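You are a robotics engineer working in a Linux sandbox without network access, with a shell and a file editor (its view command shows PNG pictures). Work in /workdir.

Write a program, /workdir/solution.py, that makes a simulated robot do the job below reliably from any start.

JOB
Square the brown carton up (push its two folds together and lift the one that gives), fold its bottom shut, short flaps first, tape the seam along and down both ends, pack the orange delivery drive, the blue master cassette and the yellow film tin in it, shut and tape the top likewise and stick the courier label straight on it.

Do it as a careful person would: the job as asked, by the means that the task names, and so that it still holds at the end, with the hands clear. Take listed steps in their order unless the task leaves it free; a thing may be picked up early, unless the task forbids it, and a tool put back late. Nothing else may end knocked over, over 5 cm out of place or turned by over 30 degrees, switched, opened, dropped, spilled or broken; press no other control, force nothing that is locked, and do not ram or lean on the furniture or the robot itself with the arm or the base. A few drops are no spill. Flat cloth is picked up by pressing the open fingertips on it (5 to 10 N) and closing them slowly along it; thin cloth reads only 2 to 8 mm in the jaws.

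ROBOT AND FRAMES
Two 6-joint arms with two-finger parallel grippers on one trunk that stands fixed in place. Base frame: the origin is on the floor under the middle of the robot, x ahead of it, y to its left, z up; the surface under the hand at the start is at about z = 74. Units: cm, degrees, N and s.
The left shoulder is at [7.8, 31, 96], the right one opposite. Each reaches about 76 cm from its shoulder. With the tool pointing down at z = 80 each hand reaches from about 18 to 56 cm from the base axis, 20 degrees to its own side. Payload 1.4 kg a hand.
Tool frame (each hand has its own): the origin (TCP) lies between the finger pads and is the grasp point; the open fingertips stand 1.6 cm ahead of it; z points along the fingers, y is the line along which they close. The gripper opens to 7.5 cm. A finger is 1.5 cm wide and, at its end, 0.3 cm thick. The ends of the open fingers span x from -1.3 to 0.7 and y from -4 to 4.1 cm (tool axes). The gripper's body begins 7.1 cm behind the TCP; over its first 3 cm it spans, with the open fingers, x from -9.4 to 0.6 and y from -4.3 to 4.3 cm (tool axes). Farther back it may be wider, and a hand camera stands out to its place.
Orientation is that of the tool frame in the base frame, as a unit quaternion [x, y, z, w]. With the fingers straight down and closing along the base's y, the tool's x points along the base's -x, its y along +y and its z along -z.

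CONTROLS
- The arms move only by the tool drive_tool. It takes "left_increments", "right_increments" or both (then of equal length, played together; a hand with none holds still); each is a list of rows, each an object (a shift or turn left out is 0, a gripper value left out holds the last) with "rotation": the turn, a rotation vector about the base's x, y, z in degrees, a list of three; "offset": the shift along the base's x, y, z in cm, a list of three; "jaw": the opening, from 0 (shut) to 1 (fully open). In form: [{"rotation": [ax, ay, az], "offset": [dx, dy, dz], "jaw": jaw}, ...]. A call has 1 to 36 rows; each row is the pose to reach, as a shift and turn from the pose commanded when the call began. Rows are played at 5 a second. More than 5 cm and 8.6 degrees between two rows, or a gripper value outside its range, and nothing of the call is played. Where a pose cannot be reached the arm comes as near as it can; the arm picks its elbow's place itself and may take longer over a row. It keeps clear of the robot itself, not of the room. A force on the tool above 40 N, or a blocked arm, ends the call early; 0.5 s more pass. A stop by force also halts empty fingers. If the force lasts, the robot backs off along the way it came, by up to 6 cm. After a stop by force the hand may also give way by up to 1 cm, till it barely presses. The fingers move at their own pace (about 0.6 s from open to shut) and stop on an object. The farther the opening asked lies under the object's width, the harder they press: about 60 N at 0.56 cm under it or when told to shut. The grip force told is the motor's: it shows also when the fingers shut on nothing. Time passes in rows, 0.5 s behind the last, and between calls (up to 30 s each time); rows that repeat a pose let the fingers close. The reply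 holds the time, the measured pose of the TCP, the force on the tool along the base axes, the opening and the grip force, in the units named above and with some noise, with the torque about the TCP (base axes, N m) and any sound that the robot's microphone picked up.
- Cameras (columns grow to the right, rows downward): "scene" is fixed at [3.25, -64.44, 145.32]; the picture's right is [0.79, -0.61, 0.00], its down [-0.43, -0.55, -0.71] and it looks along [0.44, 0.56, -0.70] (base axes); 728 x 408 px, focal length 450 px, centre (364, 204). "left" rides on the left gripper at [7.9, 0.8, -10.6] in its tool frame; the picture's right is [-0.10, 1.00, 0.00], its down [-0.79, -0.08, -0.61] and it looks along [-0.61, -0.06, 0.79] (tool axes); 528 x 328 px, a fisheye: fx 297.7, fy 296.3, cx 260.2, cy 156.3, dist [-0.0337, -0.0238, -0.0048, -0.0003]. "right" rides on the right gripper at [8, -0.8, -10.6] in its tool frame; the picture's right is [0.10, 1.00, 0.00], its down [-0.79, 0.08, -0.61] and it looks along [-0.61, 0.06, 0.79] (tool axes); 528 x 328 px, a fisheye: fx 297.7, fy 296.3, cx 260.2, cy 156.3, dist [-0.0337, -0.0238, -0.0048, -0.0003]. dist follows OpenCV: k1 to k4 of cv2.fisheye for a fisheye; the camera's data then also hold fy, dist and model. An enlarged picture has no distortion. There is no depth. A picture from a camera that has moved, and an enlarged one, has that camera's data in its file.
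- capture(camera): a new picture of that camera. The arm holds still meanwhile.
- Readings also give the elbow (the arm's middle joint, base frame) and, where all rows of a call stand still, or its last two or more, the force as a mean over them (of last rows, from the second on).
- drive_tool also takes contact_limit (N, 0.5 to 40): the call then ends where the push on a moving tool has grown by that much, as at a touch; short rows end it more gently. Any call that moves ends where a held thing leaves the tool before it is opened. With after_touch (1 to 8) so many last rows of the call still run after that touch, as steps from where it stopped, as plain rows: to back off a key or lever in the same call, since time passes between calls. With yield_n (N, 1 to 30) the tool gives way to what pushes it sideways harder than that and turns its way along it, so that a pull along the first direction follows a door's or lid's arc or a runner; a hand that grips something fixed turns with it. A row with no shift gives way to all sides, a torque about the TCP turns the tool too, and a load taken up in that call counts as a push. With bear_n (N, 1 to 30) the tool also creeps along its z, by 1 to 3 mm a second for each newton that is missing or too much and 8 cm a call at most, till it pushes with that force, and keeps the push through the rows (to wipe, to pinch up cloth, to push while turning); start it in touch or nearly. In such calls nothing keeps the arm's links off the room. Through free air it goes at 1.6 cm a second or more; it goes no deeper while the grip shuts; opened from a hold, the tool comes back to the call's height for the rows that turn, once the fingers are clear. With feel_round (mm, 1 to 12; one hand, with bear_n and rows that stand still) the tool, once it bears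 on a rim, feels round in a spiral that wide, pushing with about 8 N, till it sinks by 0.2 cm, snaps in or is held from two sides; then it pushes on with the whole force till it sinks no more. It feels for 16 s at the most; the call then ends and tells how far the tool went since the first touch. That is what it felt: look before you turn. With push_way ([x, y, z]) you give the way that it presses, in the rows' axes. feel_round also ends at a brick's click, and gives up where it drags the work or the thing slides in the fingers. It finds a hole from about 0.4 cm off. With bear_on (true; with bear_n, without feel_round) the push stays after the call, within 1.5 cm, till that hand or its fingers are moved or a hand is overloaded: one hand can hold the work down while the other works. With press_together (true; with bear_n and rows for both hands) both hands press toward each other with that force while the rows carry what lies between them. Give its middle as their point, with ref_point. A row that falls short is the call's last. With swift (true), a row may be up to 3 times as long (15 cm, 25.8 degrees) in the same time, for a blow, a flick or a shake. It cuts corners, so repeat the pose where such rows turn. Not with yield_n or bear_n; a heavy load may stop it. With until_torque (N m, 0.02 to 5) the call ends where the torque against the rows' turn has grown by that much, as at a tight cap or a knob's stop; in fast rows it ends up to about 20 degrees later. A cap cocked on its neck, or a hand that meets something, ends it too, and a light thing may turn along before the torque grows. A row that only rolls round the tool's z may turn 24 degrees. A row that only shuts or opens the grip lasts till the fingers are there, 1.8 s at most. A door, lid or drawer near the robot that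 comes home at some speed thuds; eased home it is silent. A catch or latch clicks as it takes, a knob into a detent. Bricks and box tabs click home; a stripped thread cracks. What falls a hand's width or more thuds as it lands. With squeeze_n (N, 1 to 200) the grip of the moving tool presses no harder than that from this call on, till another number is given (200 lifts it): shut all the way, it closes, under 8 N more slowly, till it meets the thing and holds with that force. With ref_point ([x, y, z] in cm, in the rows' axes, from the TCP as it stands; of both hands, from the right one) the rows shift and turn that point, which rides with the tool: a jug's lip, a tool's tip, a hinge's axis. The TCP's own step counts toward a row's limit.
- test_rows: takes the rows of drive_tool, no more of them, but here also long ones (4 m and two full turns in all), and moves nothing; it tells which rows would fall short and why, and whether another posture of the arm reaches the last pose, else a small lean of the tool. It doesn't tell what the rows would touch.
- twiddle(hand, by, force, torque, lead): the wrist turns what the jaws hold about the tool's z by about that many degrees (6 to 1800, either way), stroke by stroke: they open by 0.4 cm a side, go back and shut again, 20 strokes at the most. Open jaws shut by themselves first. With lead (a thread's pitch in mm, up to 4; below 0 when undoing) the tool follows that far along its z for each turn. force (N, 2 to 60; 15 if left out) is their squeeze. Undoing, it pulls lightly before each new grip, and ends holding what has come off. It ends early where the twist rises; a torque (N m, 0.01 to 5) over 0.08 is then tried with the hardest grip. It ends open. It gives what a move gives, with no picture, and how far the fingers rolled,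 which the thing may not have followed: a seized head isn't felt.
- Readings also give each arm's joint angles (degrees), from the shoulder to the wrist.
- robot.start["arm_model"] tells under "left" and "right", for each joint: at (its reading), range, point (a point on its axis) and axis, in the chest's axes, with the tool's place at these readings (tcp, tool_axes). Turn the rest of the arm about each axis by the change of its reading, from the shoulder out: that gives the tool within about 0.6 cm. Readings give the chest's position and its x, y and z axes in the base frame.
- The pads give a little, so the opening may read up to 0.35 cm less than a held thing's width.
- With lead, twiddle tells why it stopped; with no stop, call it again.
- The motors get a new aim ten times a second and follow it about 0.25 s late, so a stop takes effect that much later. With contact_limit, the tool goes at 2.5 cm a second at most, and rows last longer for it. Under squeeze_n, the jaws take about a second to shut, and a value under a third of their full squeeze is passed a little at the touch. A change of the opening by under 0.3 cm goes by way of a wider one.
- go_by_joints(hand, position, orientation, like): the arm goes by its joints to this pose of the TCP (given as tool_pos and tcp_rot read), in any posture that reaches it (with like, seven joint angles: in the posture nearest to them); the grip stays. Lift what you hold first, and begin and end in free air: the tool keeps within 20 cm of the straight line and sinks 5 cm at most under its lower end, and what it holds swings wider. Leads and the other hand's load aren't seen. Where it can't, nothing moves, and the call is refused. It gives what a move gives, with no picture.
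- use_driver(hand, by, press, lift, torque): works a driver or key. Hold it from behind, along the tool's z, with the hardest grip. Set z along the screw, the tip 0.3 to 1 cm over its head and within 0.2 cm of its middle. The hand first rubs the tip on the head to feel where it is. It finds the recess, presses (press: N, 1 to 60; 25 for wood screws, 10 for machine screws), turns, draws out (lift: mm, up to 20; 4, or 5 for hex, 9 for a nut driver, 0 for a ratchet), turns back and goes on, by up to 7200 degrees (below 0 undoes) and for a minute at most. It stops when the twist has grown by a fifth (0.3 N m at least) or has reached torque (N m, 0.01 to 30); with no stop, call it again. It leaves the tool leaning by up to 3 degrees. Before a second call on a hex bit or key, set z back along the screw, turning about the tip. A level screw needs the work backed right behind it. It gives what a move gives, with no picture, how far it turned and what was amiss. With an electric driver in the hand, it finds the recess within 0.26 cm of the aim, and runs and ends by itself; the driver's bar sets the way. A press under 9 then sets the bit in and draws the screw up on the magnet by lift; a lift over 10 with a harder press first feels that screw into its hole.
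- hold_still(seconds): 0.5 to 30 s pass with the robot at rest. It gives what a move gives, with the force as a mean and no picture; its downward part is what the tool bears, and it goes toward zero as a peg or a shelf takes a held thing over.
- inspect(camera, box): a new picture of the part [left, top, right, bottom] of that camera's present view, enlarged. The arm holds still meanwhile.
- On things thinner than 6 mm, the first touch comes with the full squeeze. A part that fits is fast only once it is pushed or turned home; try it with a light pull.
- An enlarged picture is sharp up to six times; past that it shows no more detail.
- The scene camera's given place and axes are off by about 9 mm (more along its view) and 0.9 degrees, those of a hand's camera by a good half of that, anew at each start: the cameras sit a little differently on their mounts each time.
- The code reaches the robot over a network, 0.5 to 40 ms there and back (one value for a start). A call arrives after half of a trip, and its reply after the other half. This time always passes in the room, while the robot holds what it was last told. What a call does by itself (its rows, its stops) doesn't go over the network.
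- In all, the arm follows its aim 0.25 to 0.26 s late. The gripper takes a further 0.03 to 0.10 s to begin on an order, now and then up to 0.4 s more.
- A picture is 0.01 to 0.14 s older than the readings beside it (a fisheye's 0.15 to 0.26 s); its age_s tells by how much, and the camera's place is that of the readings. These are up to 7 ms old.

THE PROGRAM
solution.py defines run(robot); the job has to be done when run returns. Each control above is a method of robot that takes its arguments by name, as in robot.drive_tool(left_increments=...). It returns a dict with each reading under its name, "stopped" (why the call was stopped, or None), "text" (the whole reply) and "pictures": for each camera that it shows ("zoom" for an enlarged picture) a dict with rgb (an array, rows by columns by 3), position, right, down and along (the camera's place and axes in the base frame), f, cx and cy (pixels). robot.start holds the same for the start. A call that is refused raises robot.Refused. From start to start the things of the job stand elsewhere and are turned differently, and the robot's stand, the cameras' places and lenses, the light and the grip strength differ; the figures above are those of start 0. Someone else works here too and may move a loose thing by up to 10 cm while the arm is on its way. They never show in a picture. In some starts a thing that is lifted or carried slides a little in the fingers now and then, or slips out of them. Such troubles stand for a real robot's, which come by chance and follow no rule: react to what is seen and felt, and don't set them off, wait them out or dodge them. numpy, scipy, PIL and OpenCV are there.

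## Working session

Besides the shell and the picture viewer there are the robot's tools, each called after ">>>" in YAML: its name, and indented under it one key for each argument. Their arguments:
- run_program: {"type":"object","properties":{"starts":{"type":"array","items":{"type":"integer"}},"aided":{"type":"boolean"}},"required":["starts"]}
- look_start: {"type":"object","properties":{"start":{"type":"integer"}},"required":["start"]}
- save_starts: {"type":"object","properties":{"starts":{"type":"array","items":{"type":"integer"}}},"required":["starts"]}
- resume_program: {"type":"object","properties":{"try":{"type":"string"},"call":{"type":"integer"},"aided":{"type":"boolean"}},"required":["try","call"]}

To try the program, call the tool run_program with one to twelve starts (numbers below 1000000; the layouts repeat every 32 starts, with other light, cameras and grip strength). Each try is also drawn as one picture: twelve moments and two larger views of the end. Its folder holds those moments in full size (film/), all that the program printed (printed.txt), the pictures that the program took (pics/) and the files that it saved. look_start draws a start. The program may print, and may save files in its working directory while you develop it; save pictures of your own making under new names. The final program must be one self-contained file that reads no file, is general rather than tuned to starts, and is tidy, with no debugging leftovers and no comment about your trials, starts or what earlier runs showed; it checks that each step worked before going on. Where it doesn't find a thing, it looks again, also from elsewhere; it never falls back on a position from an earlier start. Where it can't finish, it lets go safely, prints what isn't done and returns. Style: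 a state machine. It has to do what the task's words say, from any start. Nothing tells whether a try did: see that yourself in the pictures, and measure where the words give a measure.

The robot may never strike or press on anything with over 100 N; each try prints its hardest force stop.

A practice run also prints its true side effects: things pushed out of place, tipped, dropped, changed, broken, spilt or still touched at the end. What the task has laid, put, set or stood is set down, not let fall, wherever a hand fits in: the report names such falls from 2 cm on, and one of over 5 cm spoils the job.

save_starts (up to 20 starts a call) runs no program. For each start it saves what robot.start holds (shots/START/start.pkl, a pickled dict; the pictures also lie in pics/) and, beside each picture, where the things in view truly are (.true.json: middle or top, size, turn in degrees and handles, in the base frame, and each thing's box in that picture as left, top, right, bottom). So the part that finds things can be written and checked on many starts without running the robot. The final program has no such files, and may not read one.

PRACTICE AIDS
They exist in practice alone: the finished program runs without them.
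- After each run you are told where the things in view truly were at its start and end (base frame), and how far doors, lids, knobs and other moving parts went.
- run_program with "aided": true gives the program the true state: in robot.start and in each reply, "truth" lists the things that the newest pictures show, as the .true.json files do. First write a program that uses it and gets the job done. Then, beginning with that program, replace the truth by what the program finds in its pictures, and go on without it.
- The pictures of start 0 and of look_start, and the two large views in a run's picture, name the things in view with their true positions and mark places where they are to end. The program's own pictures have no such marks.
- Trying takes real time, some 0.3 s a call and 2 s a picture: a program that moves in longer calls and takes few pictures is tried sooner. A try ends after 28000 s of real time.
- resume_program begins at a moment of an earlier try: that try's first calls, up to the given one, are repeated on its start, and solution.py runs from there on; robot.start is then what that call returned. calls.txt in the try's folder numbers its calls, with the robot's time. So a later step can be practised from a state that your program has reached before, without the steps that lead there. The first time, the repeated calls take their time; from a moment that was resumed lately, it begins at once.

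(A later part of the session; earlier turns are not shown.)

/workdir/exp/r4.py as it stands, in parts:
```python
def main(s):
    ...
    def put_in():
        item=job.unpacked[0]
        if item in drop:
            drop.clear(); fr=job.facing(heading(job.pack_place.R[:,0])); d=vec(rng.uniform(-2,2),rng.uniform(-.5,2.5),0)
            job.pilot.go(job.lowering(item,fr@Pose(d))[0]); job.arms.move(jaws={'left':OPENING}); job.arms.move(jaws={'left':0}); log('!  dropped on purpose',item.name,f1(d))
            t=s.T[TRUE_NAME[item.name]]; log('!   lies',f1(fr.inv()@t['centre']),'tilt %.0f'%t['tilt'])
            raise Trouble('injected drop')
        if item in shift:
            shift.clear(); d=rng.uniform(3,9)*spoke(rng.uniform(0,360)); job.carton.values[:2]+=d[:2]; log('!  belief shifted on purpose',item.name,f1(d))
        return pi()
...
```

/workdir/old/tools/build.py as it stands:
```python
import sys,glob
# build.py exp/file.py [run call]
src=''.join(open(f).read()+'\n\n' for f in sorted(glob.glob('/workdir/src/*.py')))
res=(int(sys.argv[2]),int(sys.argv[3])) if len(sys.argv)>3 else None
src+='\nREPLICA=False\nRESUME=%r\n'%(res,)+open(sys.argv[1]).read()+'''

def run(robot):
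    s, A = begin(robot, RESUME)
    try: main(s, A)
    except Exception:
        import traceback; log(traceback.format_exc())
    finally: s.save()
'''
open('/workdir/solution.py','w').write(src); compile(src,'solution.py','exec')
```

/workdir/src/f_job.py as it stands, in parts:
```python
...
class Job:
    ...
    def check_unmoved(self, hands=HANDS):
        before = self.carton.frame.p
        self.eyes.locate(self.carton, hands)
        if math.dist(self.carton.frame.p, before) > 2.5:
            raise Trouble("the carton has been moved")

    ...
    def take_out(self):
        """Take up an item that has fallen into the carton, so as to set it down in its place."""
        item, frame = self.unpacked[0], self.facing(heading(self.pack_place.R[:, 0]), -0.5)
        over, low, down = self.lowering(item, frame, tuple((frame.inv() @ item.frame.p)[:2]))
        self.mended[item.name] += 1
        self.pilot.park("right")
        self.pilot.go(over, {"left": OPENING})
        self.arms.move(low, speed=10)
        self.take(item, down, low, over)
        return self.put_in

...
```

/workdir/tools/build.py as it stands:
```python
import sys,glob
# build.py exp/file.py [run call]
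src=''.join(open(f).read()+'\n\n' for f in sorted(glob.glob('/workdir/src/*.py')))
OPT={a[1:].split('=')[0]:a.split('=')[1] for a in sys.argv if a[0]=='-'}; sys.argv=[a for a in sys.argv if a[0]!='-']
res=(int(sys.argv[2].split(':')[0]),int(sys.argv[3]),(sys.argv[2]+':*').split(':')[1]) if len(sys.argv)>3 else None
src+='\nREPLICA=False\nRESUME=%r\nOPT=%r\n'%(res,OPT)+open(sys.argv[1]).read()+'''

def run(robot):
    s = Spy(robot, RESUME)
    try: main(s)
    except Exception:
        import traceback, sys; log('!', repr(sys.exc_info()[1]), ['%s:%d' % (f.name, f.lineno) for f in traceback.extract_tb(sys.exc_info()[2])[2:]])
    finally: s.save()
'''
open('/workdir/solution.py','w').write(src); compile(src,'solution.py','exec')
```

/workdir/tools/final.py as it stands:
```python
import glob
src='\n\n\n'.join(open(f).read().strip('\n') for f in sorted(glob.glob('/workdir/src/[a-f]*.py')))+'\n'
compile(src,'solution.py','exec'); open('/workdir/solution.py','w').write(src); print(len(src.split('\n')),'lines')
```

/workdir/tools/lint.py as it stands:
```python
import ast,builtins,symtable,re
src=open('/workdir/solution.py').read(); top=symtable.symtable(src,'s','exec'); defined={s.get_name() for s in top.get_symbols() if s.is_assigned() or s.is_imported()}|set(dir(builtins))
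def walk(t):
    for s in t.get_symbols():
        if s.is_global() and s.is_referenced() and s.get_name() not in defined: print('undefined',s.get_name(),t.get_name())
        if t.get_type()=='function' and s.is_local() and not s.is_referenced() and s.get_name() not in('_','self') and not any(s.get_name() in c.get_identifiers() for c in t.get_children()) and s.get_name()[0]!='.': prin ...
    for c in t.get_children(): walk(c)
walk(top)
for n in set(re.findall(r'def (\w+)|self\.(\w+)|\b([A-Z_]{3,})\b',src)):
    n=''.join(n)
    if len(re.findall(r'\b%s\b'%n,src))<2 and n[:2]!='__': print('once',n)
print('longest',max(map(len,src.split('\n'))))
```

```bash
cd /workdir && sed -i 's/heading(self.pack_place.R\[:, 0\]), -0.5)/heading(self.pack_place.R[:, 0]), -1.4)/' src/f_job.py
(timeout 500 python3 tools/rrun.py exp/r4.py -q -i=0 2 4 10 > /tmp/r5.txt 2>&1 & timeout 500 python3 tools/rrun.py exp/r4.py -q -i=1 1 2 4 > /tmp/r3.txt 2>&1; wait); cat /tmp/r5.txt /tmp/r3.txt | sed 's/on purpose//g; s/put_in: //g; s/the carton has been//g' | cut -c1-420
```

```text
2 ROOM -1.3 turn_gun.plan {'yaw': 3.0, 'nearer': 0, 'aside': -57.0} ; !  dropped  delivery drive 0.2,0.5,0.0 ; !   lies 3.7,-0.7,2.0 tilt 3 ; !! 184 injected drop ; !  belief shifted  film tin -8.0,-2.6,0.0 ; !! 226  moved ; !   ['3.7,-1.6,-3.3 t6 True', '-6.3,-1.4,-3.2 t3 True', '0.4,-1.1,-1.7 t6 True'] ; ! done t461 n276
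4 !  dropped  delivery drive -0.9,2.0,0.0 ; !   lies 2.4,1.2,1.9 tilt 6 ; !! 178 injected drop ; !  belief shifted  film tin -4.4,-7.0,0.0 ; !! 220  moved ; !   ['3.6,-1.1,-3.3 t3 True', '-6.0,-1.5,-3.2 t3 True', '0.5,-1.2,-1.4 t3 True'] ; ! done t440 n271
10 !  dropped  delivery drive -0.1,1.6,0.0 ; !   lies 3.2,0.3,2.0 tilt 7 ; !! 179 injected drop ; !  belief shifted  film tin -4.9,2.9,0.0 ; !! 221  moved ; !   ['3.7,-1.6,-3.3 t6 True', '-6.4,-1.4,-3.2 t3 True', '0.3,-1.0,-1.7 t6 True'] ; ! done t437 n271
1 !  dropped  film tin -1.3,0.7,0.0 ; !   lies -7.0,-0.3,2.1 tilt 3 ; !! 199 injected drop ; !  belief shifted  master cassette 1.0,-5.9,0.0 ; !! 241  moved ; !   ['3.0,-1.7,-3.3 t6 True', '-5.9,-1.5,-3.2 t3 True', '0.7,-1.1,-1.7 t6 True'] ; ! done t444 n276
2 ROOM -1.3 turn_gun.plan {'yaw': 3.0, 'nearer': 0, 'aside': -57.0} ; !  dropped  film tin 0.2,0.5,0.0 ; !   lies -5.3,-0.6,2.0 tilt 3 ; !! 200 injected drop ; !! 222 take_out: the film tin is not in the fingers ; !! 242 take_out: the film tin is not in the fingers ; !  belief shifted  master cassette -8.0,-2.6,0.0 ; !! 267  moved ; !   ['2.9,-1.9,-3.3 t5 True', '-4.8,-3.7,-3.2 t3 False', '0.5,-1.1,-1.4 t3 True'] ; !
4 !  dropped  film tin -0.9,2.0,0.0 ; !   lies -6.1,2.0,2.0 tilt 3 ; !! 194 injected drop ; !! 216 take_out: the film tin is not in the fingers ; !  belief shifted  master cassette -4.4,-7.0,0.0 ; !! 256  moved ; !   ['3.1,-1.5,-3.3 t5 True', '-5.8,-1.4,-3.2 t3 True', '0.3,-1.0,-1.4 t3 True'] ; ! done t470 n291
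```

```bash
cd /workdir && python3 tools/final.py && python3 tools/lint.py | grep -v unused; python3 tools/build.py exp/a4.py
```

```text
2172 lines
once BORDER_CONSTANT
once INTER_NEAREST
longest 140
```

>>> run_program:
  starts: [247,248,249,250,251,252,253,254,255,256]
  aided: true

```text
start 247: the program ran to its end; ended at 957 s after 705 calls; force stops 0; side effects: none; picture: runs/088_start247/film.png
truly, at the start (base frame, cm): brown carton middle [50.3, -8.2, 74.2], turned -62.0 degrees; orange delivery drive middle [49.5, 12.3, 75.0], turned -140.0 degrees; brown carton inside top [46.6, -10.2, 80.8], turned -62.0 degrees; blue master cassette middle [50.9, 27.2, 74.8], turned 61.0 degrees; yellow film tin middle [63.3, 18.5, 75.0], turned 38.0 degrees; courier label middle [74.8, 17.0, 81.5], turned -81.0 degrees; brown carton left bottom flap middle [41.8, -8.8, 74.8], turned to 0.0 degrees (shut 90.0, open 0.0); brown carton front bottom flap middle [43.1, -12.1, 74.2], turned to 0.0 degrees (shut 90.0, open 0.0); brown carton left wall middle [48.6, -5.1, 74.8], turned to 2.0 degrees (shut 90.0, open 0.0); brown carton back bottom flap middle [49.3, -23.5, 75.0], turned to 0.0 degrees (shut 90.0, open 0.0); brown carton left top flap middle [55.4, -1.5, 74.8], turned to 0.0 degrees (shut 90.0, open 0.0); brown carton back wall middle [56.5, -19.7, 75.0], turned to 178.0 degrees (shut 90.0, open 0.0); brown carton front top flap middle [57.4, -4.4, 74.2], turned to 0.0 degrees (shut 90.0, open 0.0); yellow t-shirt middle [62.8, 61.3, 77.2], its own corners (two of the hem, then the upper outer ends) [[60.4, 58.6, 74.1], [61.4, 64.4, 74.1], [59.9, 70.4, 74.1], [67.4, 56.6, 74.1]], the middle of its top edge [64.0, 63.0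, 79.8], 20% lying open; brown carton back top flap middle [63.6, -15.8, 75.0], turned to 0.0 degrees (shut 90.0, open 0.0); red tape gun middle [57.9, -39.1, 76.9], turned -4.0 degrees
truly, at the end (base frame, cm): brown carton middle [43.5, -8.5, 79.0], turned 156.0 degrees; courier label middle [47.2, -2.1, 84.0], turned -113.0 degrees; red tape gun middle [58.3, -39.7, 76.9], turned -4.0 degrees; brown carton front top flap middle [44.8, -5.4, 83.8], turned to 90.3 degrees (shut 90.0, open 0.0); brown carton right top flap middle [39.9, 0.5, 83.4], turned to 90.0 degrees (shut 90.0, open 0.0); brown carton right wall middle [36.8, 1.8, 79.0], turned to 89.1 degrees (shut 90.0, open 0.0); brown carton left top flap middle [52.4, -5.1, 83.4], turned to 90.0 degrees (shut 90.0, open 0.0); brown carton back wall middle [48.7, 3.8, 79.0], turned to 90.9 degrees (shut 90.0, open 0.0); brown carton back top flap middle [47.4, 0.8, 83.8], turned to 90.3 degrees (shut 90.0, open 0.0); brown carton left wall middle [55.4, -6.4, 79.0], turned to 89.1 degrees (shut 90.0, open 0.0); yellow t-shirt middle [62.8, 61.3, 77.2], its own corners (two of the hem, then the upper outer ends) [[60.4, 58.6, 74.1], [61.4, 64.4, 74.1], [59.9, 70.4, 74.1], [67.4, 56.6, 74.1]], the middle of its top edge [64.0, 63.0, 79.8], 20% lying open
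truly, parts that move: brown carton left bottom flap turns from 90 (shut) to 0 (open) degrees: 0 at the start, 0 to 158.8 on the way, 89.8 at the end; brown carton front bottom flap turns from 90 (shut) to 0 (open) degrees: 0 at the start, -1.9 to 90.7 on the way, 90 at the end; brown carton left wall turns from 90 (shut) to 0 (open) degrees: 2 at the start, 2 to 111.8 on the way, 89.1 at the end; brown carton back bottom flap turns from 90 (shut) to 0 (open) degrees: 0 at the start, -0.8 to 90.7 on the way, 90.2 at the end; brown carton left top flap turns from 90 (shut) to 0 (open) degrees: 0 at the start, 0 to 157.4 on the way, 90 at the end; brown carton back wall turns from 90 (shut) to 0 (open) degrees: 178 at the start, 68.2 to 178 on the way, 90.9 at the end; brown carton front top flap turns from 90 (shut) to 0 (open) degrees: 0 at the start, -1.4 to 90.5 on the way, 90.3 at the end; brown carton back top flap turns from 90 (shut) to 0 (open) degrees: 0 at the start, -1.5 to 90.4 on the way, 90.3 at the end

start 248: the program ran to its end; ended at 983 s after 684 calls; force stops 0; side effects: none; picture: runs/088_start248/film.png
truly, at the start (base frame, cm): brown carton middle [37.9, -4.3, 74.2], turned -99.0 degrees; orange delivery drive middle [32.3, 31.7, 75.0], turned -48.0 degrees; brown carton inside top [33.7, -3.6, 80.8], turned -99.0 degrees; blue master cassette middle [38.2, 15.9, 74.8], turned -71.0 degrees; yellow film tin middle [50.0, 13.3, 75.0], turned -53.0 degrees; courier label middle [60.8, 24.4, 81.5], turned -90.0 degrees; brown carton front bottom flap middle [29.9, -3.0, 74.2], turned to 0.0 degrees (shut 90.0, open 0.0); brown carton left bottom flap middle [30.8, 0.4, 74.8], turned to 0.0 degrees (shut 90.0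, open 0.0); brown carton back bottom flap middle [27.8, -15.8, 75.0], turned to 0.0 degrees (shut 90.0, open 0.0); brown carton left wall middle [38.4, -0.8, 74.8], turned to 2.0 degrees (shut 90.0, open 0.0); brown carton back wall middle [35.8, -17.1, 75.0], turned to 178.0 degrees (shut 90.0, open 0.0); brown carton right wall middle [35.2, -20.6, 74.4], turned to 2.0 degrees (shut 90.0, open 0.0); brown carton left top flap middle [46.1, -2.1, 74.8], turned to 0.0 degrees (shut 90.0, open 0.0); brown carton front top flap middle [45.9, -5.6, 74.2], turned to 0.0 degrees (shut 90.0, open 0.0); brown carton back top flap middle [43.8, -18.4, 75.0], turned to 0.0 degrees (shut 90.0, open 0.0); label feeder middle [64.0, 24.4, 77.7], turned -90.0 degrees
truly, at the end (base frame, cm): brown carton middle [41.8, -9.6, 79.0], turned 155.0 degrees; courier label middle [45.3, -3.7, 84.0], turned -115.0 degrees; red tape gun middle [44.3, -36.8, 76.9], turned 0.0 degrees; brown carton front top flap middle [43.2, -6.6, 83.8], turned to 90.2 degrees (shut 90.0, open 0.0); brown carton left top flap middle [50.7, -6.5, 83.4], turned to 89.9 degrees (shut 90.0, open 0.0); brown carton right top flap middle [38.3, -0.5, 83.4], turned to 89.9 degrees (shut 90.0, open 0.0); brown carton front bottom flap middle [43.2, -6.6, 74.2], turned to 90.0 degrees (shut 90.0, open 0.0); label feeder middle [64.0, 24.4, 77.7], turned -90.0 degrees; brown carton left wall middle [53.7, -7.8, 79.0], turned to 89.1 degrees (shut 90.0, open 0.0); brown carton right wall middle [35.3, 0.9, 79.0], turned to 89.1 degrees (shut 90.0, open 0.0); brown carton back top flap middle [45.9, -0.4, 83.8], turned to 90.2 degrees (shut 90.0, open 0.0); yellow t-shirt middle [47.8, 66.3, 77.2], its own corners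 (two of the hem, then the upper outer ends) [[45.4, 63.6, 74.1], [46.4, 69.4, 74.1], [44.9, 75.4, 74.1], [52.4, 61.6, 74.1]], the middle of its top edge [49.0, 68.0, 79.8], 20% lying open; brown carton back wall middle [47.3, 2.6, 79.0], turned to 90.9 degrees (shut 90.0, open 0.0)
truly, parts that move: brown carton front bottom flap turns from 90 (shut) to 0 (open) degrees: 0 at the start, -2.3 to 90.6 on the way, 90 at the end; brown carton left bottom flap turns from 90 (shut) to 0 (open) degrees: 0 at the start, 0 to 159.4 on the way, 89.7 at the end; brown carton back bottom flap turns from 90 (shut) to 0 (open) degrees: 0 at the start, -3.6 to 90.6 on the way, 90 at the end; brown carton left wall turns from 90 (shut) to 0 (open) degrees: 2 at the start, 2 to 114.6 on the way, 89.1 at the end; brown carton back wall turns from 90 (shut) to 0 (open) degrees: 178 at the start, 65.4 to 178 on the way, 90.9 at the end; brown carton right wall turns from 90 (shut) to 0 (open) degrees: 2 at the start, 2 to 99.8 on the way, 89.1 at the end; brown carton left top flap turns from 90 (shut) to 0 (open) degrees: 0 at the start, 0 to 157.9 on the way, 89.9 at the end; brown carton front top flap turns from 90 (shut) to 0 (open) degrees: 0 at the start, -1.4 to 90.4 on the way, 90.2 at the end

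start 249: the program ran to its end; ended at 1411 s after 1128 calls; force stops 0; side effects: cc tin was dropped, not set down; picture: runs/088_start249/film.png
truly, at the start (base frame, cm): brown carton middle [40.7, -15.2, 74.2], turned -114.0 degrees; orange delivery drive middle [35.6, 14.0, 75.0], turned 77.0 degrees; brown carton inside top [36.8, -13.5, 80.8], turned -114.0 degrees; blue master cassette middle [45.5, 14.1, 74.8], turned -80.0 degrees; yellow film tin middle [44.2, 3.1, 75.0], turned 170.0 degrees; courier label middle [57.2, 10.2, 81.5], turned -71.0 degrees; brown carton front bottom flap middle [33.3, -11.8, 74.2], turned to 0.0 degrees (shut 90.0, open 0.0); brown carton left bottom flap middle [35.1, -8.8, 74.8], turned to 0.0 degrees (shut 90.0, open 0.0); brown carton back bottom flap middle [27.9, -23.6, 75.0], turned to 0.0 degrees (shut 90.0, open 0.0); brown carton left wall middle [42.1, -12.0, 74.8], turned to 2.0 degrees (shut 90.0, open 0.0); brown carton back wall middle [35.3, -27.0, 75.0], turned to 178.0 degrees (shut 90.0, open 0.0); brown carton right bottom flap middle [26.8, -27.0, 74.4], turned to -0.0 degrees (shut 90.0, open 0.0); brown carton right wall middle [33.8, -30.2, 74.4], turned to 2.0 degrees (shut 90.0, open 0.0); brown carton left top flap middle [49.2, -15.2, 74.8], turned to 0.0 degrees (shut 90.0, open 0.0); brown carton front top flap middle [48.1, -18.6, 74.2], turned to 0.0 degrees (shut 90.0, open 0.0); brown carton back top flap middle [42.7, -30.4, 75.0], turned to 0.0 degrees (shut 90.0, open 0.0)
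truly, at the end (base frame, cm): brown carton middle [31.3, 7.0, 79.0], turned 45.0 degrees; orange delivery drive middle [40.3, 5.9, 75.7], turned -132.0 degrees; blue master cassette middle [47.8, 29.8, 74.8], turned -59.0 degrees; yellow film tin middle [31.9, 3.4, 75.7], turned 132.0 degrees; courier label middle [57.2, 10.2, 81.5], turned -71.0 degrees; brown carton left top flap middle [29.2, -4.7, 86.7], turned to -0.2 degrees (shut 90.0, open 0.0); brown carton front top flap middle [33.3, 5.1, 85.6], turned to 56.2 degrees (shut 90.0, open 0.0); brown carton left wall middle [29.2, -4.7, 79.0], turned to 87.0 degrees (shut 90.0, open 0.0); brown carton back top flap middle [43.6, -4.2, 83.5], turned to -94.6 degrees (shut 90.0, open 0.0); brown carton right top flap middle [43.4, 9.8, 86.7], turned to 0.1 degrees (shut 90.0, open 0.0); brown carton back wall middle [41.3, -1.9, 79.0], turned to 93.0 degrees (shut 90.0, open 0.0); brown carton right wall middle [43.5, 9.8, 79.0], turned to 87.0 degrees (shut 90.0, open 0.0); brown carton front bottom flap middle [33.7, 4.7, 74.2], turned to 90.3 degrees (shut 90.0, open 0.0); brown carton back bottom flap middle [38.9, 0.5, 74.2], turned to 90.0 degrees (shut 90.0, open 0.0); brown carton right bottom flap middle [41.2, 7.4, 74.6], turned to 89.9 degrees (shut 90.0, open 0.0); label feeder middle [60.3, 11.3, 77.7], turned -71.0 degrees
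truly, parts that move: brown carton front bottom flap turns from 90 (shut) to 0 (open) degrees: 0 at the start, -1.7 to 90.6 on the way, 90.3 at the end; brown carton left bottom flap turns from 90 (shut) to 0 (open) degrees: 0 at the start, 0 to 159.3 on the way, 89.9 at the end; brown carton back bottom flap turns from 90 (shut) to 0 (open) degrees: 0 at the start, -4.4 to 90.7 on the way, 90 at the end; brown carton left wall turns from 90 (shut) to 0 (open) degrees: 2 at the start, 2 to 112.5 on the way, 87 at the end; brown carton back wall turns from 90 (shut) to 0 (open) degrees: 178 at the start, 67.5 to 178 on the way, 93 at the end; brown carton right bottom flap turns from 90 (shut) to 0 (open) degrees: -0 at the start, -0 to 157.1 on the way, 89.9 at the end; brown carton right wall turns from 90 (shut) to 0 (open) degrees: 2 at the start, 2 to 112.5 on the way, 87 at the end; brown carton left top flap turns from 90 (shut) to 0 (open) degrees: 0 at the start, -0.2 to 0.5 on the way, -0.2 at the end

start 250: the program ran to its end; ended at 1361 s after 1073 calls; force stops 0; side effects: cc tin was dropped, not set down; picture: runs/088_start250/film.png
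truly, at the start (base frame, cm): brown carton middle [49.8, -23.1, 74.2], turned -79.0 degrees; orange delivery drive middle [36.8, 9.5, 75.0], turned -60.0 degrees; brown carton inside top [45.7, -23.9, 80.8], turned -79.0 degrees; blue master cassette middle [42.1, -2.0, 74.8], turned -179.0 degrees; yellow film tin middle [51.8, 7.8, 75.0], turned 96.0 degrees; courier label middle [63.2, 5.7, 81.5], turned -66.0 degrees; brown carton left bottom flap middle [41.5, -21.1, 74.8], turned to 0.0 degrees (shut 90.0, open 0.0); yellow t-shirt middle [52.8, 46.3, 77.2], its own corners (two of the hem, then the upper outer ends) [[50.4, 43.6, 74.1], [51.4, 49.4, 74.1], [49.9, 55.4, 74.1], [57.4, 41.6, 74.1]], the middle of its top edge [54.0, 48.0, 79.8], 20% lying open; brown carton front bottom flap middle [41.8, -24.6, 74.2], turned to 0.0 degrees (shut 90.0, open 0.0); brown carton left wall middle [49.1, -19.7, 74.8], turned to 2.0 degrees (shut 90.0, open 0.0); brown carton back bottom flap middle [44.3, -37.4, 75.0], turned to 0.0 degrees (shut 90.0, open 0.0); brown carton left top flap middle [56.7, -18.2, 74.8], turned to 0.0 degrees (shut 90.0, open 0.0); brown carton back wall middle [52.3, -35.9, 75.0], turned to 178.0 degrees (shut 90.0, open 0.0); brown carton front top flap middle [57.8, -21.6, 74.2], turned to 0.0 degrees (shut 90.0, open 0.0); brown carton back top flap middle [60.3, -34.3, 75.0], turned to 0.0 degrees (shut 90.0, open 0.0)
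truly, at the end (base frame, cm): brown carton middle [46.2, 8.7, 79.0], turned -109.0 degrees; orange delivery drive middle [43.7, 13.7, 75.7], turned -120.0 degrees; courier label middle [63.2, 5.7, 81.5], turned -66.0 degrees; brown carton right top flap middle [36.5, 0.9, 86.7], turned to -0.1 degrees (shut 90.0, open 0.0); brown carton back top flap middle [36.5, 11.4, 84.4], turned to 80.2 degrees (shut 90.0, open 0.0); brown carton right wall middle [36.5, 0.9, 79.0], turned to 87.0 degrees (shut 90.0, open 0.0); brown carton left top flap middle [43.1, 20.2, 86.7], turned to -0.6 degrees (shut 90.0, open 0.0); brown carton back wall middle [33.4, 12.4, 79.0], turned to 93.0 degrees (shut 90.0, open 0.0); brown carton left wall middle [43.1, 20.2, 79.0], turned to 87.0 degrees (shut 90.0, open 0.0); brown carton front top flap middle [49.4, 7.6, 83.6], turned to -93.2 degrees (shut 90.0, open 0.0); label feeder middle [66.2, 7.0, 77.7], turned -66.0 degrees; yellow t-shirt middle [52.8, 46.3, 77.2], its own corners (two of the hem, then the upper outer ends) [[50.4, 43.6, 74.1], [51.4, 49.4, 74.1], [49.9, 55.4, 74.1], [57.4, 41.6, 74.1]], the middle of its top edge [54.0, 48.0, 79.8], 20% lying open
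truly, parts that move: brown carton left bottom flap turns from 90 (shut) to 0 (open) degrees: 0 at the start, 0 to 158.9 on the way, 89.9 at the end; brown carton front bottom flap turns from 90 (shut) to 0 (open) degrees: 0 at the start, -3 to 90.6 on the way, 90.2 at the end; brown carton left wall turns from 90 (shut) to 0 (open) degrees: 2 at the start, 2 to 112.3 on the way, 87 at the end; brown carton back bottom flap turns from 90 (shut) to 0 (open) degrees: 0 at the start, -1.4 to 90.6 on the way, 90.1 at the end; brown carton left top flap turns from 90 (shut) to 0 (open) degrees: 0 at the start, -0.6 to 0 on the way, -0.6 at the end; brown carton back wall turns from 90 (shut) to 0 (open) degrees: 178 at the start, 67.7 to 178 on the way, 93 at the end; brown carton front top flap turns from 90 (shut) to 0 (open) degrees: 0 at the start, -166.4 to 7.1 on the way, -93.2 at the end; brown carton back top flap turns from 90 (shut) to 0 (open) degrees: 0 at the start, -1.3 to 153.1 on the way, 80.2 at the end

start 251: the program ran to its end; ended at 1065 s after 757 calls; force stops 0; side effects: cc drive was dropped, not set down; picture: runs/088_start251/film.png
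truly, at the start (base frame, cm): brown carton middle [45.3, -11.0, 74.2], turned -86.0 degrees; orange delivery drive middle [44.4, 7.1, 75.0], turned -75.0 degrees; brown carton inside top [41.1, -11.3, 80.8], turned -86.0 degrees; blue master cassette middle [57.3, 5.3, 74.8], turned 113.0 degrees; yellow film tin middle [55.7, 22.7, 75.0], turned -143.0 degrees; courier label middle [77.0, 11.0, 81.5], turned -114.0 degrees; brown carton back bottom flap middle [38.2, -24.6, 75.0], turned to 0.0 degrees (shut 90.0, open 0.0); brown carton front bottom flap middle [37.2, -11.6, 74.2], turned to 0.0 degrees (shut 90.0, open 0.0); brown carton left bottom flap middle [37.3, -8.1, 74.8], turned to 0.0 degrees (shut 90.0, open 0.0); brown carton right bottom flap middle [38.9, -28.1, 74.4], turned to -0.0 degrees (shut 90.0, open 0.0); brown carton back wall middle [46.3, -24.0, 75.0], turned to 178.0 degrees (shut 90.0, open 0.0); brown carton left wall middle [45.1, -7.5, 74.8], turned to 2.0 degrees (shut 90.0, open 0.0); brown carton right wall middle [46.6, -27.5, 74.4], turned to 2.0 degrees (shut 90.0, open 0.0); brown carton back top flap middle [54.4, -23.3, 75.0], turned to 0.0 degrees (shut 90.0, open 0.0); brown carton front top flap middle [53.4, -10.4, 74.2], turned to 0.0 degrees (shut 90.0, open 0.0); brown carton left top flap middle [52.8, -6.9, 74.8], turned to 0.0 degrees (shut 90.0, open 0.0)
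truly, at the end (base frame, cm): brown carton middle [43.6, -6.9, 79.0], turned 152.0 degrees; courier label middle [47.3, -2.1, 84.0], turned -118.0 degrees; red tape gun middle [58.0, -44.1, 76.9], turned 6.0 degrees; brown carton front top flap middle [45.2, -4.0, 83.8], turned to 90.3 degrees (shut 90.0, open 0.0); brown carton right wall middle [37.7, 3.8, 79.0], turned to 89.2 degrees (shut 90.0, open 0.0); brown carton right top flap middle [40.7, 2.3, 83.4], turned to 89.9 degrees (shut 90.0, open 0.0); brown carton left top flap middle [52.7, -4.3, 83.4], turned to 89.9 degrees (shut 90.0, open 0.0); brown carton back wall middle [49.8, 4.9, 79.0], turned to 90.8 degrees (shut 90.0, open 0.0); brown carton back top flap middle [48.2, 2.0, 83.8], turned to 90.3 degrees (shut 90.0, open 0.0); yellow t-shirt middle [62.8, 56.3, 77.2], its own corners (two of the hem, then the upper outer ends) [[60.4, 53.6, 74.1], [61.4, 59.4, 74.1], [59.9, 65.4, 74.1], [67.4, 51.6, 74.1]], the middle of its top edge [64.0, 58.0, 79.8], 20% lying open; brown carton front bottom flap middle [45.2, -4.0, 74.2], turned to 90.0 degrees (shut 90.0, open 0.0); brown carton left wall middle [55.7, -5.9, 79.0], turned to 89.2 degrees (shut 90.0, open 0.0)
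truly, parts that move: brown carton back bottom flap turns from 90 (shut) to 0 (open) degrees: 0 at the start, -3.5 to 90.8 on the way, 90 at the end; brown carton front bottom flap turns from 90 (shut) to 0 (open) degrees: 0 at the start, -5.6 to 90.8 on the way, 90 at the end; brown carton left bottom flap turns from 90 (shut) to 0 (open) degrees: 0 at the start, 0 to 161.4 on the way, 89.7 at the end; brown carton right bottom flap turns from 90 (shut) to 0 (open) degrees: -0 at the start, -0 to 158.5 on the way, 93 at the end; brown carton back wall turns from 90 (shut) to 0 (open) degrees: 178 at the start, 65.8 to 178 on the way, 90.8 at the end; brown carton left wall turns from 90 (shut) to 0 (open) degrees: 2 at the start, 2 to 114.2 on the way, 89.2 at the end; brown carton right wall turns from 90 (shut) to 0 (open) degrees: 2 at the start, 2 to 114.2 on the way, 89.2 at the end; brown carton back top flap turns from 90 (shut) to 0 (open) degrees: 0 at the start, -1.4 to 90.4 on the way, 90.3 at the end

start 252: the program ran to its end; ended at 1508 s after 1114 calls; force stops 0; side effects: cc tin was dropped, not set down; picture: runs/088_start252/film.png
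truly, at the start (base frame, cm): brown carton middle [46.5, -0.7, 74.2], turned -78.0 degrees; orange delivery drive middle [40.5, 17.7, 75.0], turned -87.0 degrees; brown carton inside top [42.4, -1.5, 80.8], turned -78.0 degrees; blue master cassette middle [55.4, 30.9, 74.8], turned -168.0 degrees; yellow film tin middle [55.0, 18.8, 75.0], turned 102.0 degrees; courier label middle [73.4, 18.2, 81.5], turned -84.0 degrees; brown carton front bottom flap middle [38.6, -2.3, 74.2], turned to 0.0 degrees (shut 90.0, open 0.0); brown carton left bottom flap middle [38.2, 1.2, 74.8], turned to 0.0 degrees (shut 90.0, open 0.0); brown carton back bottom flap middle [41.2, -15.0, 75.0], turned to 0.0 degrees (shut 90.0, open 0.0); brown carton left wall middle [45.8, 2.8, 74.8], turned to 2.0 degrees (shut 90.0, open 0.0); brown carton back wall middle [49.2, -13.4, 75.0], turned to 178.0 degrees (shut 90.0, open 0.0); brown carton left top flap middle [53.4, 4.3, 74.8], turned to 0.0 degrees (shut 90.0, open 0.0); brown carton right wall middle [49.9, -16.9, 74.4], turned to 2.0 degrees (shut 90.0, open 0.0); brown carton front top flap middle [54.5, 1.0, 74.2], turned to 0.0 degrees (shut 90.0, open 0.0); brown carton back top flap middle [57.1, -11.7, 75.0], turned to 0.0 degrees (shut 90.0, open 0.0); red tape gun middle [54.9, -30.3, 76.9], turned -4.0 degrees
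truly, at the end (base frame, cm): brown carton middle [37.9, 17.5, 79.0], turned 80.0 degrees; courier label middle [73.4, 18.2, 81.5], turned -84.0 degrees; brown carton left top flap middle [42.7, 6.6, 86.7], turned to 0.0 degrees (shut 90.0, open 0.0); brown carton front top flap middle [41.0, 16.9, 84.9], turned to 71.5 degrees (shut 90.0, open 0.0); brown carton left wall middle [42.7, 6.6, 79.0], turned to 87.0 degrees (shut 90.0, open 0.0); brown carton right top flap middle [46.3, 26.7, 86.7], turned to -1.2 degrees (shut 90.0, open 0.0); brown carton right wall middle [46.4, 26.6, 79.0], turned to 87.0 degrees (shut 90.0, open 0.0); brown carton back top flap middle [54.4, 15.2, 83.7], turned to -92.6 degrees (shut 90.0, open 0.0); brown carton back wall middle [51.2, 15.8, 79.0], turned to 93.0 degrees (shut 90.0, open 0.0); brown carton right bottom flap middle [45.9, 23.4, 74.6], turned to 89.9 degrees (shut 90.0, open 0.0)
truly, parts that move: brown carton front bottom flap turns from 90 (shut) to 0 (open) degrees: 0 at the start, -2.5 to 90.6 on the way, 90.3 at the end; brown carton left bottom flap turns from 90 (shut) to 0 (open) degrees: 0 at the start, 0 to 159.9 on the way, 89.9 at the end; brown carton back bottom flap turns from 90 (shut) to 0 (open) degrees: 0 at the start, -0.3 to 90.6 on the way, 90 at the end; brown carton left wall turns from 90 (shut) to 0 (open) degrees: 2 at the start, 2 to 111 on the way, 87 at the end; brown carton back wall turns from 90 (shut) to 0 (open) degrees: 178 at the start, 69 to 178 on the way, 93 at the end; brown carton left top flap turns from 90 (shut) to 0 (open) degrees: 0 at the start, -0.2 to 0.9 on the way, 0 at the end; brown carton right wall turns from 90 (shut) to 0 (open) degrees: 2 at the start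, 2 to 111 on the way, 87 at the end; brown carton front top flap turns from 90 (shut) to 0 (open) degrees: 0 at the start, 0 to 124 on the way, 71.5 at the end

start 253: the program ran to its end; ended at 1016 s after 758 calls; force stops 1, the hardest at 54 N; side effects: cc carton left top is still touched; cc drive was dropped, not set down; picture: runs/088_start253/film.png
truly, at the start (base frame, cm): brown carton middle [46.0, -18.8, 74.2], turned -97.0 degrees; orange delivery drive middle [39.2, 13.2, 75.0], turned -65.0 degrees; brown carton inside top [41.8, -18.3, 80.8], turned -97.0 degrees; blue master cassette middle [59.1, 8.8, 74.8], turned -100.0 degrees; yellow film tin middle [61.5, -2.7, 75.0], turned -174.0 degrees; courier label middle [69.5, 4.3, 81.5], turned -85.0 degrees; brown carton left bottom flap middle [38.7, -14.4, 74.8], turned to 0.0 degrees (shut 90.0, open 0.0); brown carton front bottom flap middle [37.9, -17.8, 74.2], turned to 0.0 degrees (shut 90.0, open 0.0); brown carton back bottom flap middle [36.4, -30.7, 75.0], turned to 0.0 degrees (shut 90.0, open 0.0); brown carton left wall middle [46.4, -15.3, 74.8], turned to 2.0 degrees (shut 90.0, open 0.0); brown carton right bottom flap middle [36.3, -34.3, 74.4], turned to -0.0 degrees (shut 90.0, open 0.0); brown carton back wall middle [44.4, -31.7, 75.0], turned to 178.0 degrees (shut 90.0, open 0.0); brown carton right wall middle [44.0, -35.2, 74.4], turned to 2.0 degrees (shut 90.0, open 0.0); brown carton left top flap middle [54.1, -16.2, 74.8], turned to 0.0 degrees (shut 90.0, open 0.0); brown carton front top flap middle [54.0, -19.7, 74.2], turned to 0.0 degrees (shut 90.0, open 0.0); yellow t-shirt middle [57.8, 51.3, 77.2], its own corners (two of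 the hem, then the upper outer ends) [[55.4, 48.6, 74.1], [56.4, 54.4, 74.1], [54.9, 60.4, 74.1], [62.4, 46.6, 74.1]], the middle of its top edge [59.0, 53.0, 79.8], 20% lying open
truly, at the end (base frame, cm): brown carton middle [31.6, 27.6, 78.8], turned -24.0 degrees; orange delivery drive middle [26.5, 26.6, 74.3], turned -21.0 degrees; brown carton inside top [29.9, 21.4, 74.2], turned -24.0 degrees; blue master cassette middle [51.9, 36.8, 74.8], turned -69.0 degrees; yellow film tin middle [51.6, 25.8, 75.0], turned -156.0 degrees; courier label middle [69.5, 4.3, 81.5], turned -85.0 degrees; brown carton front top flap middle [31.8, 30.7, 83.6], turned to -92.4 degrees (shut 90.0, open 0.0); brown carton left top flap middle [18.6, 25.3, 83.8], turned to 2.9 degrees (shut 90.0, open 0.0); brown carton right top flap middle [36.9, 17.3, 88.1], turned to -3.8 degrees (shut 90.0, open 0.0); brown carton back top flap middle [27.0, 18.0, 83.7], turned to 75.5 degrees (shut 90.0, open 0.0); brown carton left wall middle [20.2, 25.3, 76.3], turned to 87.0 degrees (shut 90.0, open 0.0); brown carton back wall middle [27.0, 15.0, 77.9], turned to 93.0 degrees (shut 90.0, open 0.0); brown carton front bottom flap middle [31.3, 24.4, 73.8], turned to 89.9 degrees (shut 90.0, open 0.0); brown carton left bottom flap middle [24.2, 24.1, 72.6], turned to 89.6 degrees (shut 90.0, open 0.0); brown carton right wall middle [38.4, 17.3, 80.5], turned to 87.0 degrees (shut 90.0, open 0.0); brown carton back bottom flap middle [29.4, 18.0, 73.5], turned to 89.6 degrees (shut 90.0, open 0.0)
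truly, parts that move: brown carton left bottom flap turns from 90 (shut) to 0 (open) degrees: 0 at the start, 0 to 158.6 on the way, 89.6 at the end; brown carton front bottom flap turns from 90 (shut) to 0 (open) degrees: 0 at the start, -3.8 to 90.5 on the way, 89.9 at the end; brown carton back bottom flap turns from 90 (shut) to 0 (open) degrees: 0 at the start, -4 to 90.7 on the way, 89.6 at the end; brown carton left wall turns from 90 (shut) to 0 (open) degrees: 2 at the start, 2 to 109.2 on the way, 87 at the end; brown carton right bottom flap turns from 90 (shut) to 0 (open) degrees: -0 at the start, -0.1 to 149.6 on the way, 89.6 at the end; brown carton back wall turns from 90 (shut) to 0 (open) degrees: 178 at the start, 70.8 to 178 on the way, 93 at the end; brown carton right wall turns from 90 (shut) to 0 (open) degrees: 2 at the start, 2 to 109.2 on the way, 87 at the end; brown carton left top flap turns from 90 (shut) to 0 (open) degrees: 0 at the start, -0.3 to 2.9 on the way, 2.9 at the end

start 254: the program ran to its end; ended at 1081 s after 750 calls; force stops 0; side effects: cc tape was dropped, not set down; picture: runs/088_start254/film.png
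truly, at the start (base frame, cm): brown carton middle [40.2, -17.9, 74.2], turned -81.0 degrees; orange delivery drive middle [36.1, 0.2, 75.0], turned 141.0 degrees; brown carton inside top [36.1, -18.6, 80.8], turned -81.0 degrees; blue master cassette middle [49.3, 4.0, 74.8], turned 41.0 degrees; yellow film tin middle [30.0, 14.8, 75.0], turned 71.0 degrees; courier label middle [58.7, 2.8, 81.5], turned -94.0 degrees; brown carton left bottom flap middle [32.0, -15.7, 74.8], turned to 0.0 degrees (shut 90.0, open 0.0); brown carton front bottom flap middle [32.2, -19.3, 74.2], turned to 0.0 degrees (shut 90.0, open 0.0); brown carton left wall middle [39.6, -14.5, 74.8], turned to 2.0 degrees (shut 90.0, open 0.0); brown carton back bottom flap middle [34.3, -32.1, 75.0], turned to 0.0 degrees (shut 90.0, open 0.0); yellow t-shirt middle [47.8, 51.3, 77.2], its own corners (two of the hem, then the upper outer ends) [[45.4, 48.6, 74.1], [46.4, 54.4, 74.1], [44.9, 60.4, 74.1], [52.4, 46.6, 74.1]], the middle of its top edge [49.0, 53.0, 79.8], 20% lying open; brown carton back wall middle [42.3, -30.8, 75.0], turned to 178.0 degrees (shut 90.0, open 0.0); brown carton right bottom flap middle [35.2, -35.5, 74.4], turned to -0.0 degrees (shut 90.0, open 0.0); brown carton left top flap middle [47.3, -13.2, 74.8], turned to 0.0 degrees (shut 90.0, open 0.0); brown carton front top flap middle [48.2, -16.6, 74.2], turned to 0.0 degrees (shut 90.0, open 0.0); brown carton right wall middle [42.9, -34.3, 74.4], turned to 2.0 degrees (shut 90.0, open 0.0)
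truly, at the end (base frame, cm): brown carton middle [25.0, 0.2, 79.0], turned 46.0 degrees; orange delivery drive middle [32.2, -4.3, 75.6], turned 48.0 degrees; brown carton inside top [29.8, -4.4, 74.8], turned 46.0 degrees; blue master cassette middle [31.7, -6.9, 77.3], turned -145.0 degrees; courier label middle [58.7, 2.8, 81.5], turned -95.0 degrees; brown carton left top flap middle [23.0, -11.6, 86.7], turned to 0.6 degrees (shut 90.0, open 0.0); brown carton front top flap middle [27.2, -2.0, 84.9], turned to 70.9 degrees (shut 90.0, open 0.0); brown carton back top flap middle [37.4, -10.9, 83.7], turned to -91.8 degrees (shut 90.0, open 0.0); brown carton left wall middle [23.0, -11.6, 79.0], turned to 87.1 degrees (shut 90.0, open 0.0); brown carton back wall middle [35.0, -8.6, 79.0], turned to 92.9 degrees (shut 90.0, open 0.0); brown carton right top flap middle [37.0, 3.1, 86.7], turned to 1.4 degrees (shut 90.0, open 0.0); brown carton left bottom flap middle [25.1, -9.1, 74.5], turned to 89.6 degrees (shut 90.0, open 0.0); brown carton back bottom flap middle [32.6, -6.3, 74.2], turned to 90.0 degrees (shut 90.0, open 0.0); brown carton front bottom flap middle [27.4, -2.1, 74.2], turned to 90.0 degrees (shut 90.0, open 0.0); brown carton right wall middle [37.0, 3.1, 79.0], turned to 87.1 degrees (shut 90.0, open 0.0); brown carton right bottom flap middle [34.9, 0.6, 74.5], turned to 89.6 degrees (shut 90.0, open 0.0)
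truly, parts that move: brown carton left bottom flap turns from 90 (shut) to 0 (open) degrees: 0 at the start, 0 to 158.8 on the way, 89.6 at the end; brown carton front bottom flap turns from 90 (shut) to 0 (open) degrees: 0 at the start, -2.2 to 90.4 on the way, 90 at the end; brown carton left wall turns from 90 (shut) to 0 (open) degrees: 2 at the start, 2 to 111.1 on the way, 87.1 at the end; brown carton back bottom flap turns from 90 (shut) to 0 (open) degrees: 0 at the start, -2.1 to 90.5 on the way, 90 at the end; brown carton back wall turns from 90 (shut) to 0 (open) degrees: 178 at the start, 68.9 to 178 on the way, 92.9 at the end; brown carton right bottom flap turns from 90 (shut) to 0 (open) degrees: -0 at the start, -0 to 157.2 on the way, 89.6 at the end; brown carton left top flap turns from 90 (shut) to 0 (open) degrees: 0 at the start, -0.3 to 0.9 on the way, 0.6 at the end; brown carton front top flap turns from 90 (shut) to 0 (open) degrees: 0 at the start, -1.6 to 135.1 on the way, 70.9 at the end

start 255: the program ran to its end; ended at 1004 s after 732 calls; force stops 0; side effects: cc tape was dropped, not set down; picture: runs/088_start255/film.png
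truly, at the start (base frame, cm): orange delivery drive middle [39.9, 23.5, 75.0], turned 110.0 degrees; brown carton inside top [46.9, -5.4, 80.8], turned -122.0 degrees; blue master cassette middle [36.7, 11.4, 74.8], turned -22.0 degrees; yellow film tin middle [49.3, 25.4, 75.0], turned -93.0 degrees; courier label middle [58.0, 14.4, 81.5], turned -75.0 degrees; brown carton back bottom flap middle [36.7, -14.4, 75.0], turned to 0.0 degrees (shut 90.0, open 0.0); brown carton right bottom flap middle [35.2, -17.5, 74.4], turned to -0.0 degrees (shut 90.0, open 0.0); brown carton front bottom flap middle [43.5, -3.3, 74.2], turned to 0.0 degrees (shut 90.0, open 0.0); brown carton left bottom flap middle [45.7, -0.5, 74.8], turned to 0.0 degrees (shut 90.0, open 0.0); brown carton back wall middle [43.6, -18.6, 75.0], turned to 178.0 degrees (shut 90.0, open 0.0); brown carton right wall middle [41.7, -21.6, 74.4], turned to 2.0 degrees (shut 90.0, open 0.0); brown carton left wall middle [52.3, -4.6, 74.8], turned to 2.0 degrees (shut 90.0, open 0.0); brown carton back top flap middle [50.5, -22.9, 75.0], turned to 0.0 degrees (shut 90.0, open 0.0); brown carton right top flap middle [48.3, -25.7, 74.4], turned to -0.0 degrees (shut 90.0, open 0.0); brown carton front top flap middle [57.3, -11.9, 74.2], turned to 0.0 degrees (shut 90.0, open 0.0); brown carton left top flap middle [58.9, -8.7, 74.8], turned to 0.0 degrees (shut 90.0, open 0.0)
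truly, at the end (base frame, cm): brown carton middle [46.3, 3.6, 79.0], turned -24.0 degrees; courier label middle [45.0, -2.8, 84.0], turned -114.0 degrees; red tape gun middle [45.8, -39.6, 76.9], turned 3.0 degrees; brown carton back wall middle [41.4, -8.9, 79.0], turned to 93.0 degrees (shut 90.0, open 0.0); brown carton back top flap middle [42.8, -5.8, 83.8], turned to 90.2 degrees (shut 90.0, open 0.0); yellow t-shirt middle [52.8, 61.3, 77.2], its own corners (two of the hem, then the upper outer ends) [[50.4, 58.6, 74.1], [51.4, 64.4, 74.1], [49.9, 70.4, 74.1], [57.4, 56.6, 74.1]], the middle of its top edge [54.0, 63.0, 79.8], 20% lying open; brown carton left top flap middle [37.6, 0.3, 83.4], turned to 90.0 degrees (shut 90.0, open 0.0); brown carton back bottom flap middle [42.8, -5.8, 74.2], turned to 90.0 degrees (shut 90.0, open 0.0); brown carton left wall middle [34.5, 1.5, 79.0], turned to 87.0 degrees (shut 90.0, open 0.0); brown carton right wall middle [53.1, -6.8, 79.0], turned to 87.0 degrees (shut 90.0, open 0.0); brown carton front top flap middle [44.9, 0.6, 83.8], turned to 90.3 degrees (shut 90.0, open 0.0); label feeder middle [61.2, 15.2, 77.7], turned -75.0 degrees
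truly, parts that move: brown carton back bottom flap turns from 90 (shut) to 0 (open) degrees: 0 at the start, -1.7 to 90.5 on the way, 90 at the end; brown carton right bottom flap turns from 90 (shut) to 0 (open) degrees: -0 at the start, -0 to 157.8 on the way, 89.7 at the end; brown carton front bottom flap turns from 90 (shut) to 0 (open) degrees: 0 at the start, -2.4 to 90.5 on the way, 90 at the end; brown carton left bottom flap turns from 90 (shut) to 0 (open) degrees: 0 at the start, 0 to 159.7 on the way, 89.7 at the end; brown carton back wall turns from 90 (shut) to 0 (open) degrees: 178 at the start, 68.3 to 178 on the way, 93 at the end; brown carton right wall turns from 90 (shut) to 0 (open) degrees: 2 at the start, 2 to 111.7 on the way, 87 at the end; brown carton left wall turns from 90 (shut) to 0 (open) degrees: 2 at the start, 2 to 111.7 on the way, 87 at the end; brown carton back top flap turns from 90 (shut) to 0 (open) degrees: 0 at the start, -23.9 to 90.4 on the way, 90.2 at the end

start 256: the program ran to its end; ended at 1074 s after 803 calls; force stops 0; side effects: cc drive was dropped, not set down; picture: runs/088_start256/film.png
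truly, at the start (base frame, cm): orange delivery drive middle [34.5, 9.1, 75.0], turned -132.0 degrees; brown carton inside top [35.9, -14.0, 80.8], turned -121.0 degrees; blue master cassette middle [55.0, -1.7, 74.8], turned 68.0 degrees; yellow film tin middle [45.7, 2.4, 75.0], turned -41.0 degrees; courier label middle [58.1, 12.9, 81.5], turned -97.0 degrees; brown carton back wall middle [32.8, -27.3, 75.0], turned to 178.0 degrees (shut 90.0, open 0.0); brown carton back bottom flap middle [25.9, -23.1, 75.0], turned to 0.0 degrees (shut 90.0, open 0.0); brown carton right wall middle [31.0, -30.4, 74.4], turned to 2.0 degrees (shut 90.0, open 0.0); brown carton right bottom flap middle [24.4, -26.4, 74.4], turned to -0.0 degrees (shut 90.0, open 0.0); brown carton back top flap middle [39.8, -31.5, 75.0], turned to 0.0 degrees (shut 90.0, open 0.0); brown carton front bottom flap middle [32.6, -12.0, 74.2], turned to 0.0 degrees (shut 90.0, open 0.0); brown carton left wall middle [41.3, -13.2, 74.8], turned to 2.0 degrees (shut 90.0, open 0.0); brown carton left bottom flap middle [34.7, -9.2, 74.8], turned to 0.0 degrees (shut 90.0, open 0.0); brown carton right top flap middle [37.7, -34.3, 74.4], turned to -0.0 degrees (shut 90.0, open 0.0); brown carton front top flap middle [46.5, -20.4, 74.2], turned to 0.0 degrees (shut 90.0, open 0.0); brown carton left top flap middle [48.0, -17.2, 74.8], turned to 0.0 degrees (shut 90.0, open 0.0)
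truly, at the end (base frame, cm): brown carton middle [38.7, 20.9, 79.0], turned -56.0 degrees; orange delivery drive middle [33.0, 11.6, 75.7], turned -54.0 degrees; blue master cassette middle [50.6, 25.9, 74.8], turned 95.0 degrees; courier label middle [58.1, 12.9, 81.5], turned -97.0 degrees; brown carton left top flap middle [27.6, 25.4, 86.8], turned to -0.9 degrees (shut 90.0, open 0.0); brown carton front top flap middle [35.9, 19.0, 84.4], turned to 80.3 degrees (shut 90.0, open 0.0); brown carton left wall middle [27.7, 25.4, 79.0], turned to 87.0 degrees (shut 90.0, open 0.0); brown carton back top flap middle [25.1, 11.1, 83.7], turned to -90.7 degrees (shut 90.0, open 0.0); brown carton back wall middle [27.9, 12.9, 79.0], turned to 93.0 degrees (shut 90.0, open 0.0); brown carton left bottom flap middle [29.6, 22.7, 74.6], turned to 89.6 degrees (shut 90.0, open 0.0); brown carton right top flap middle [39.0, 8.3, 86.8], turned to -1.5 degrees (shut 90.0, open 0.0); brown carton front bottom flap middle [35.9, 19.0, 74.2], turned to 89.9 degrees (shut 90.0, open 0.0); brown carton right wall middle [38.9, 8.4, 79.0], turned to 87.0 degrees (shut 90.0, open 0.0); brown carton right bottom flap middle [37.0, 11.1, 74.6], turned to 89.6 degrees (shut 90.0, open 0.0); label feeder middle [61.4, 12.5, 77.7], turned -97.0 degrees; yellow t-shirt middle [47.8, 56.3, 77.2], its own corners (two of the hem, then the upper outer ends) [[45.4, 53.6, 74.1], [46.4, 59.4, 74.1], [44.9, 65.4, 74.1], [52.4, 51.6, 74.1]], the middle of its top edge [49.0, 58.0, 79.8], 20% lying open
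truly, parts that move: brown carton back wall turns from 90 (shut) to 0 (open) degrees: 178 at the start, 67.5 to 178 on the way, 93 at the end; brown carton back bottom flap turns from 90 (shut) to 0 (open) degrees: 0 at the start, -2.7 to 90.5 on the way, 89.8 at the end; brown carton right wall turns from 90 (shut) to 0 (open) degrees: 2 at the start, 2 to 112.5 on the way, 87 at the end; brown carton right bottom flap turns from 90 (shut) to 0 (open) degrees: -0 at the start, -0 to 157.2 on the way, 89.6 at the end; brown carton back top flap turns from 90 (shut) to 0 (open) degrees: 0 at the start, -164.2 to 2.5 on the way, -90.7 at the end; brown carton front bottom flap turns from 90 (shut) to 0 (open) degrees: 0 at the start, -3 to 90.5 on the way, 89.9 at the end; brown carton left wall turns from 90 (shut) to 0 (open) degrees: 2 at the start, 2 to 112.5 on the way, 87 at the end; brown carton left bottom flap turns from 90 (shut) to 0 (open) degrees: 0 at the start, 0 to 159.6 on the way, 89.6 at the end
```

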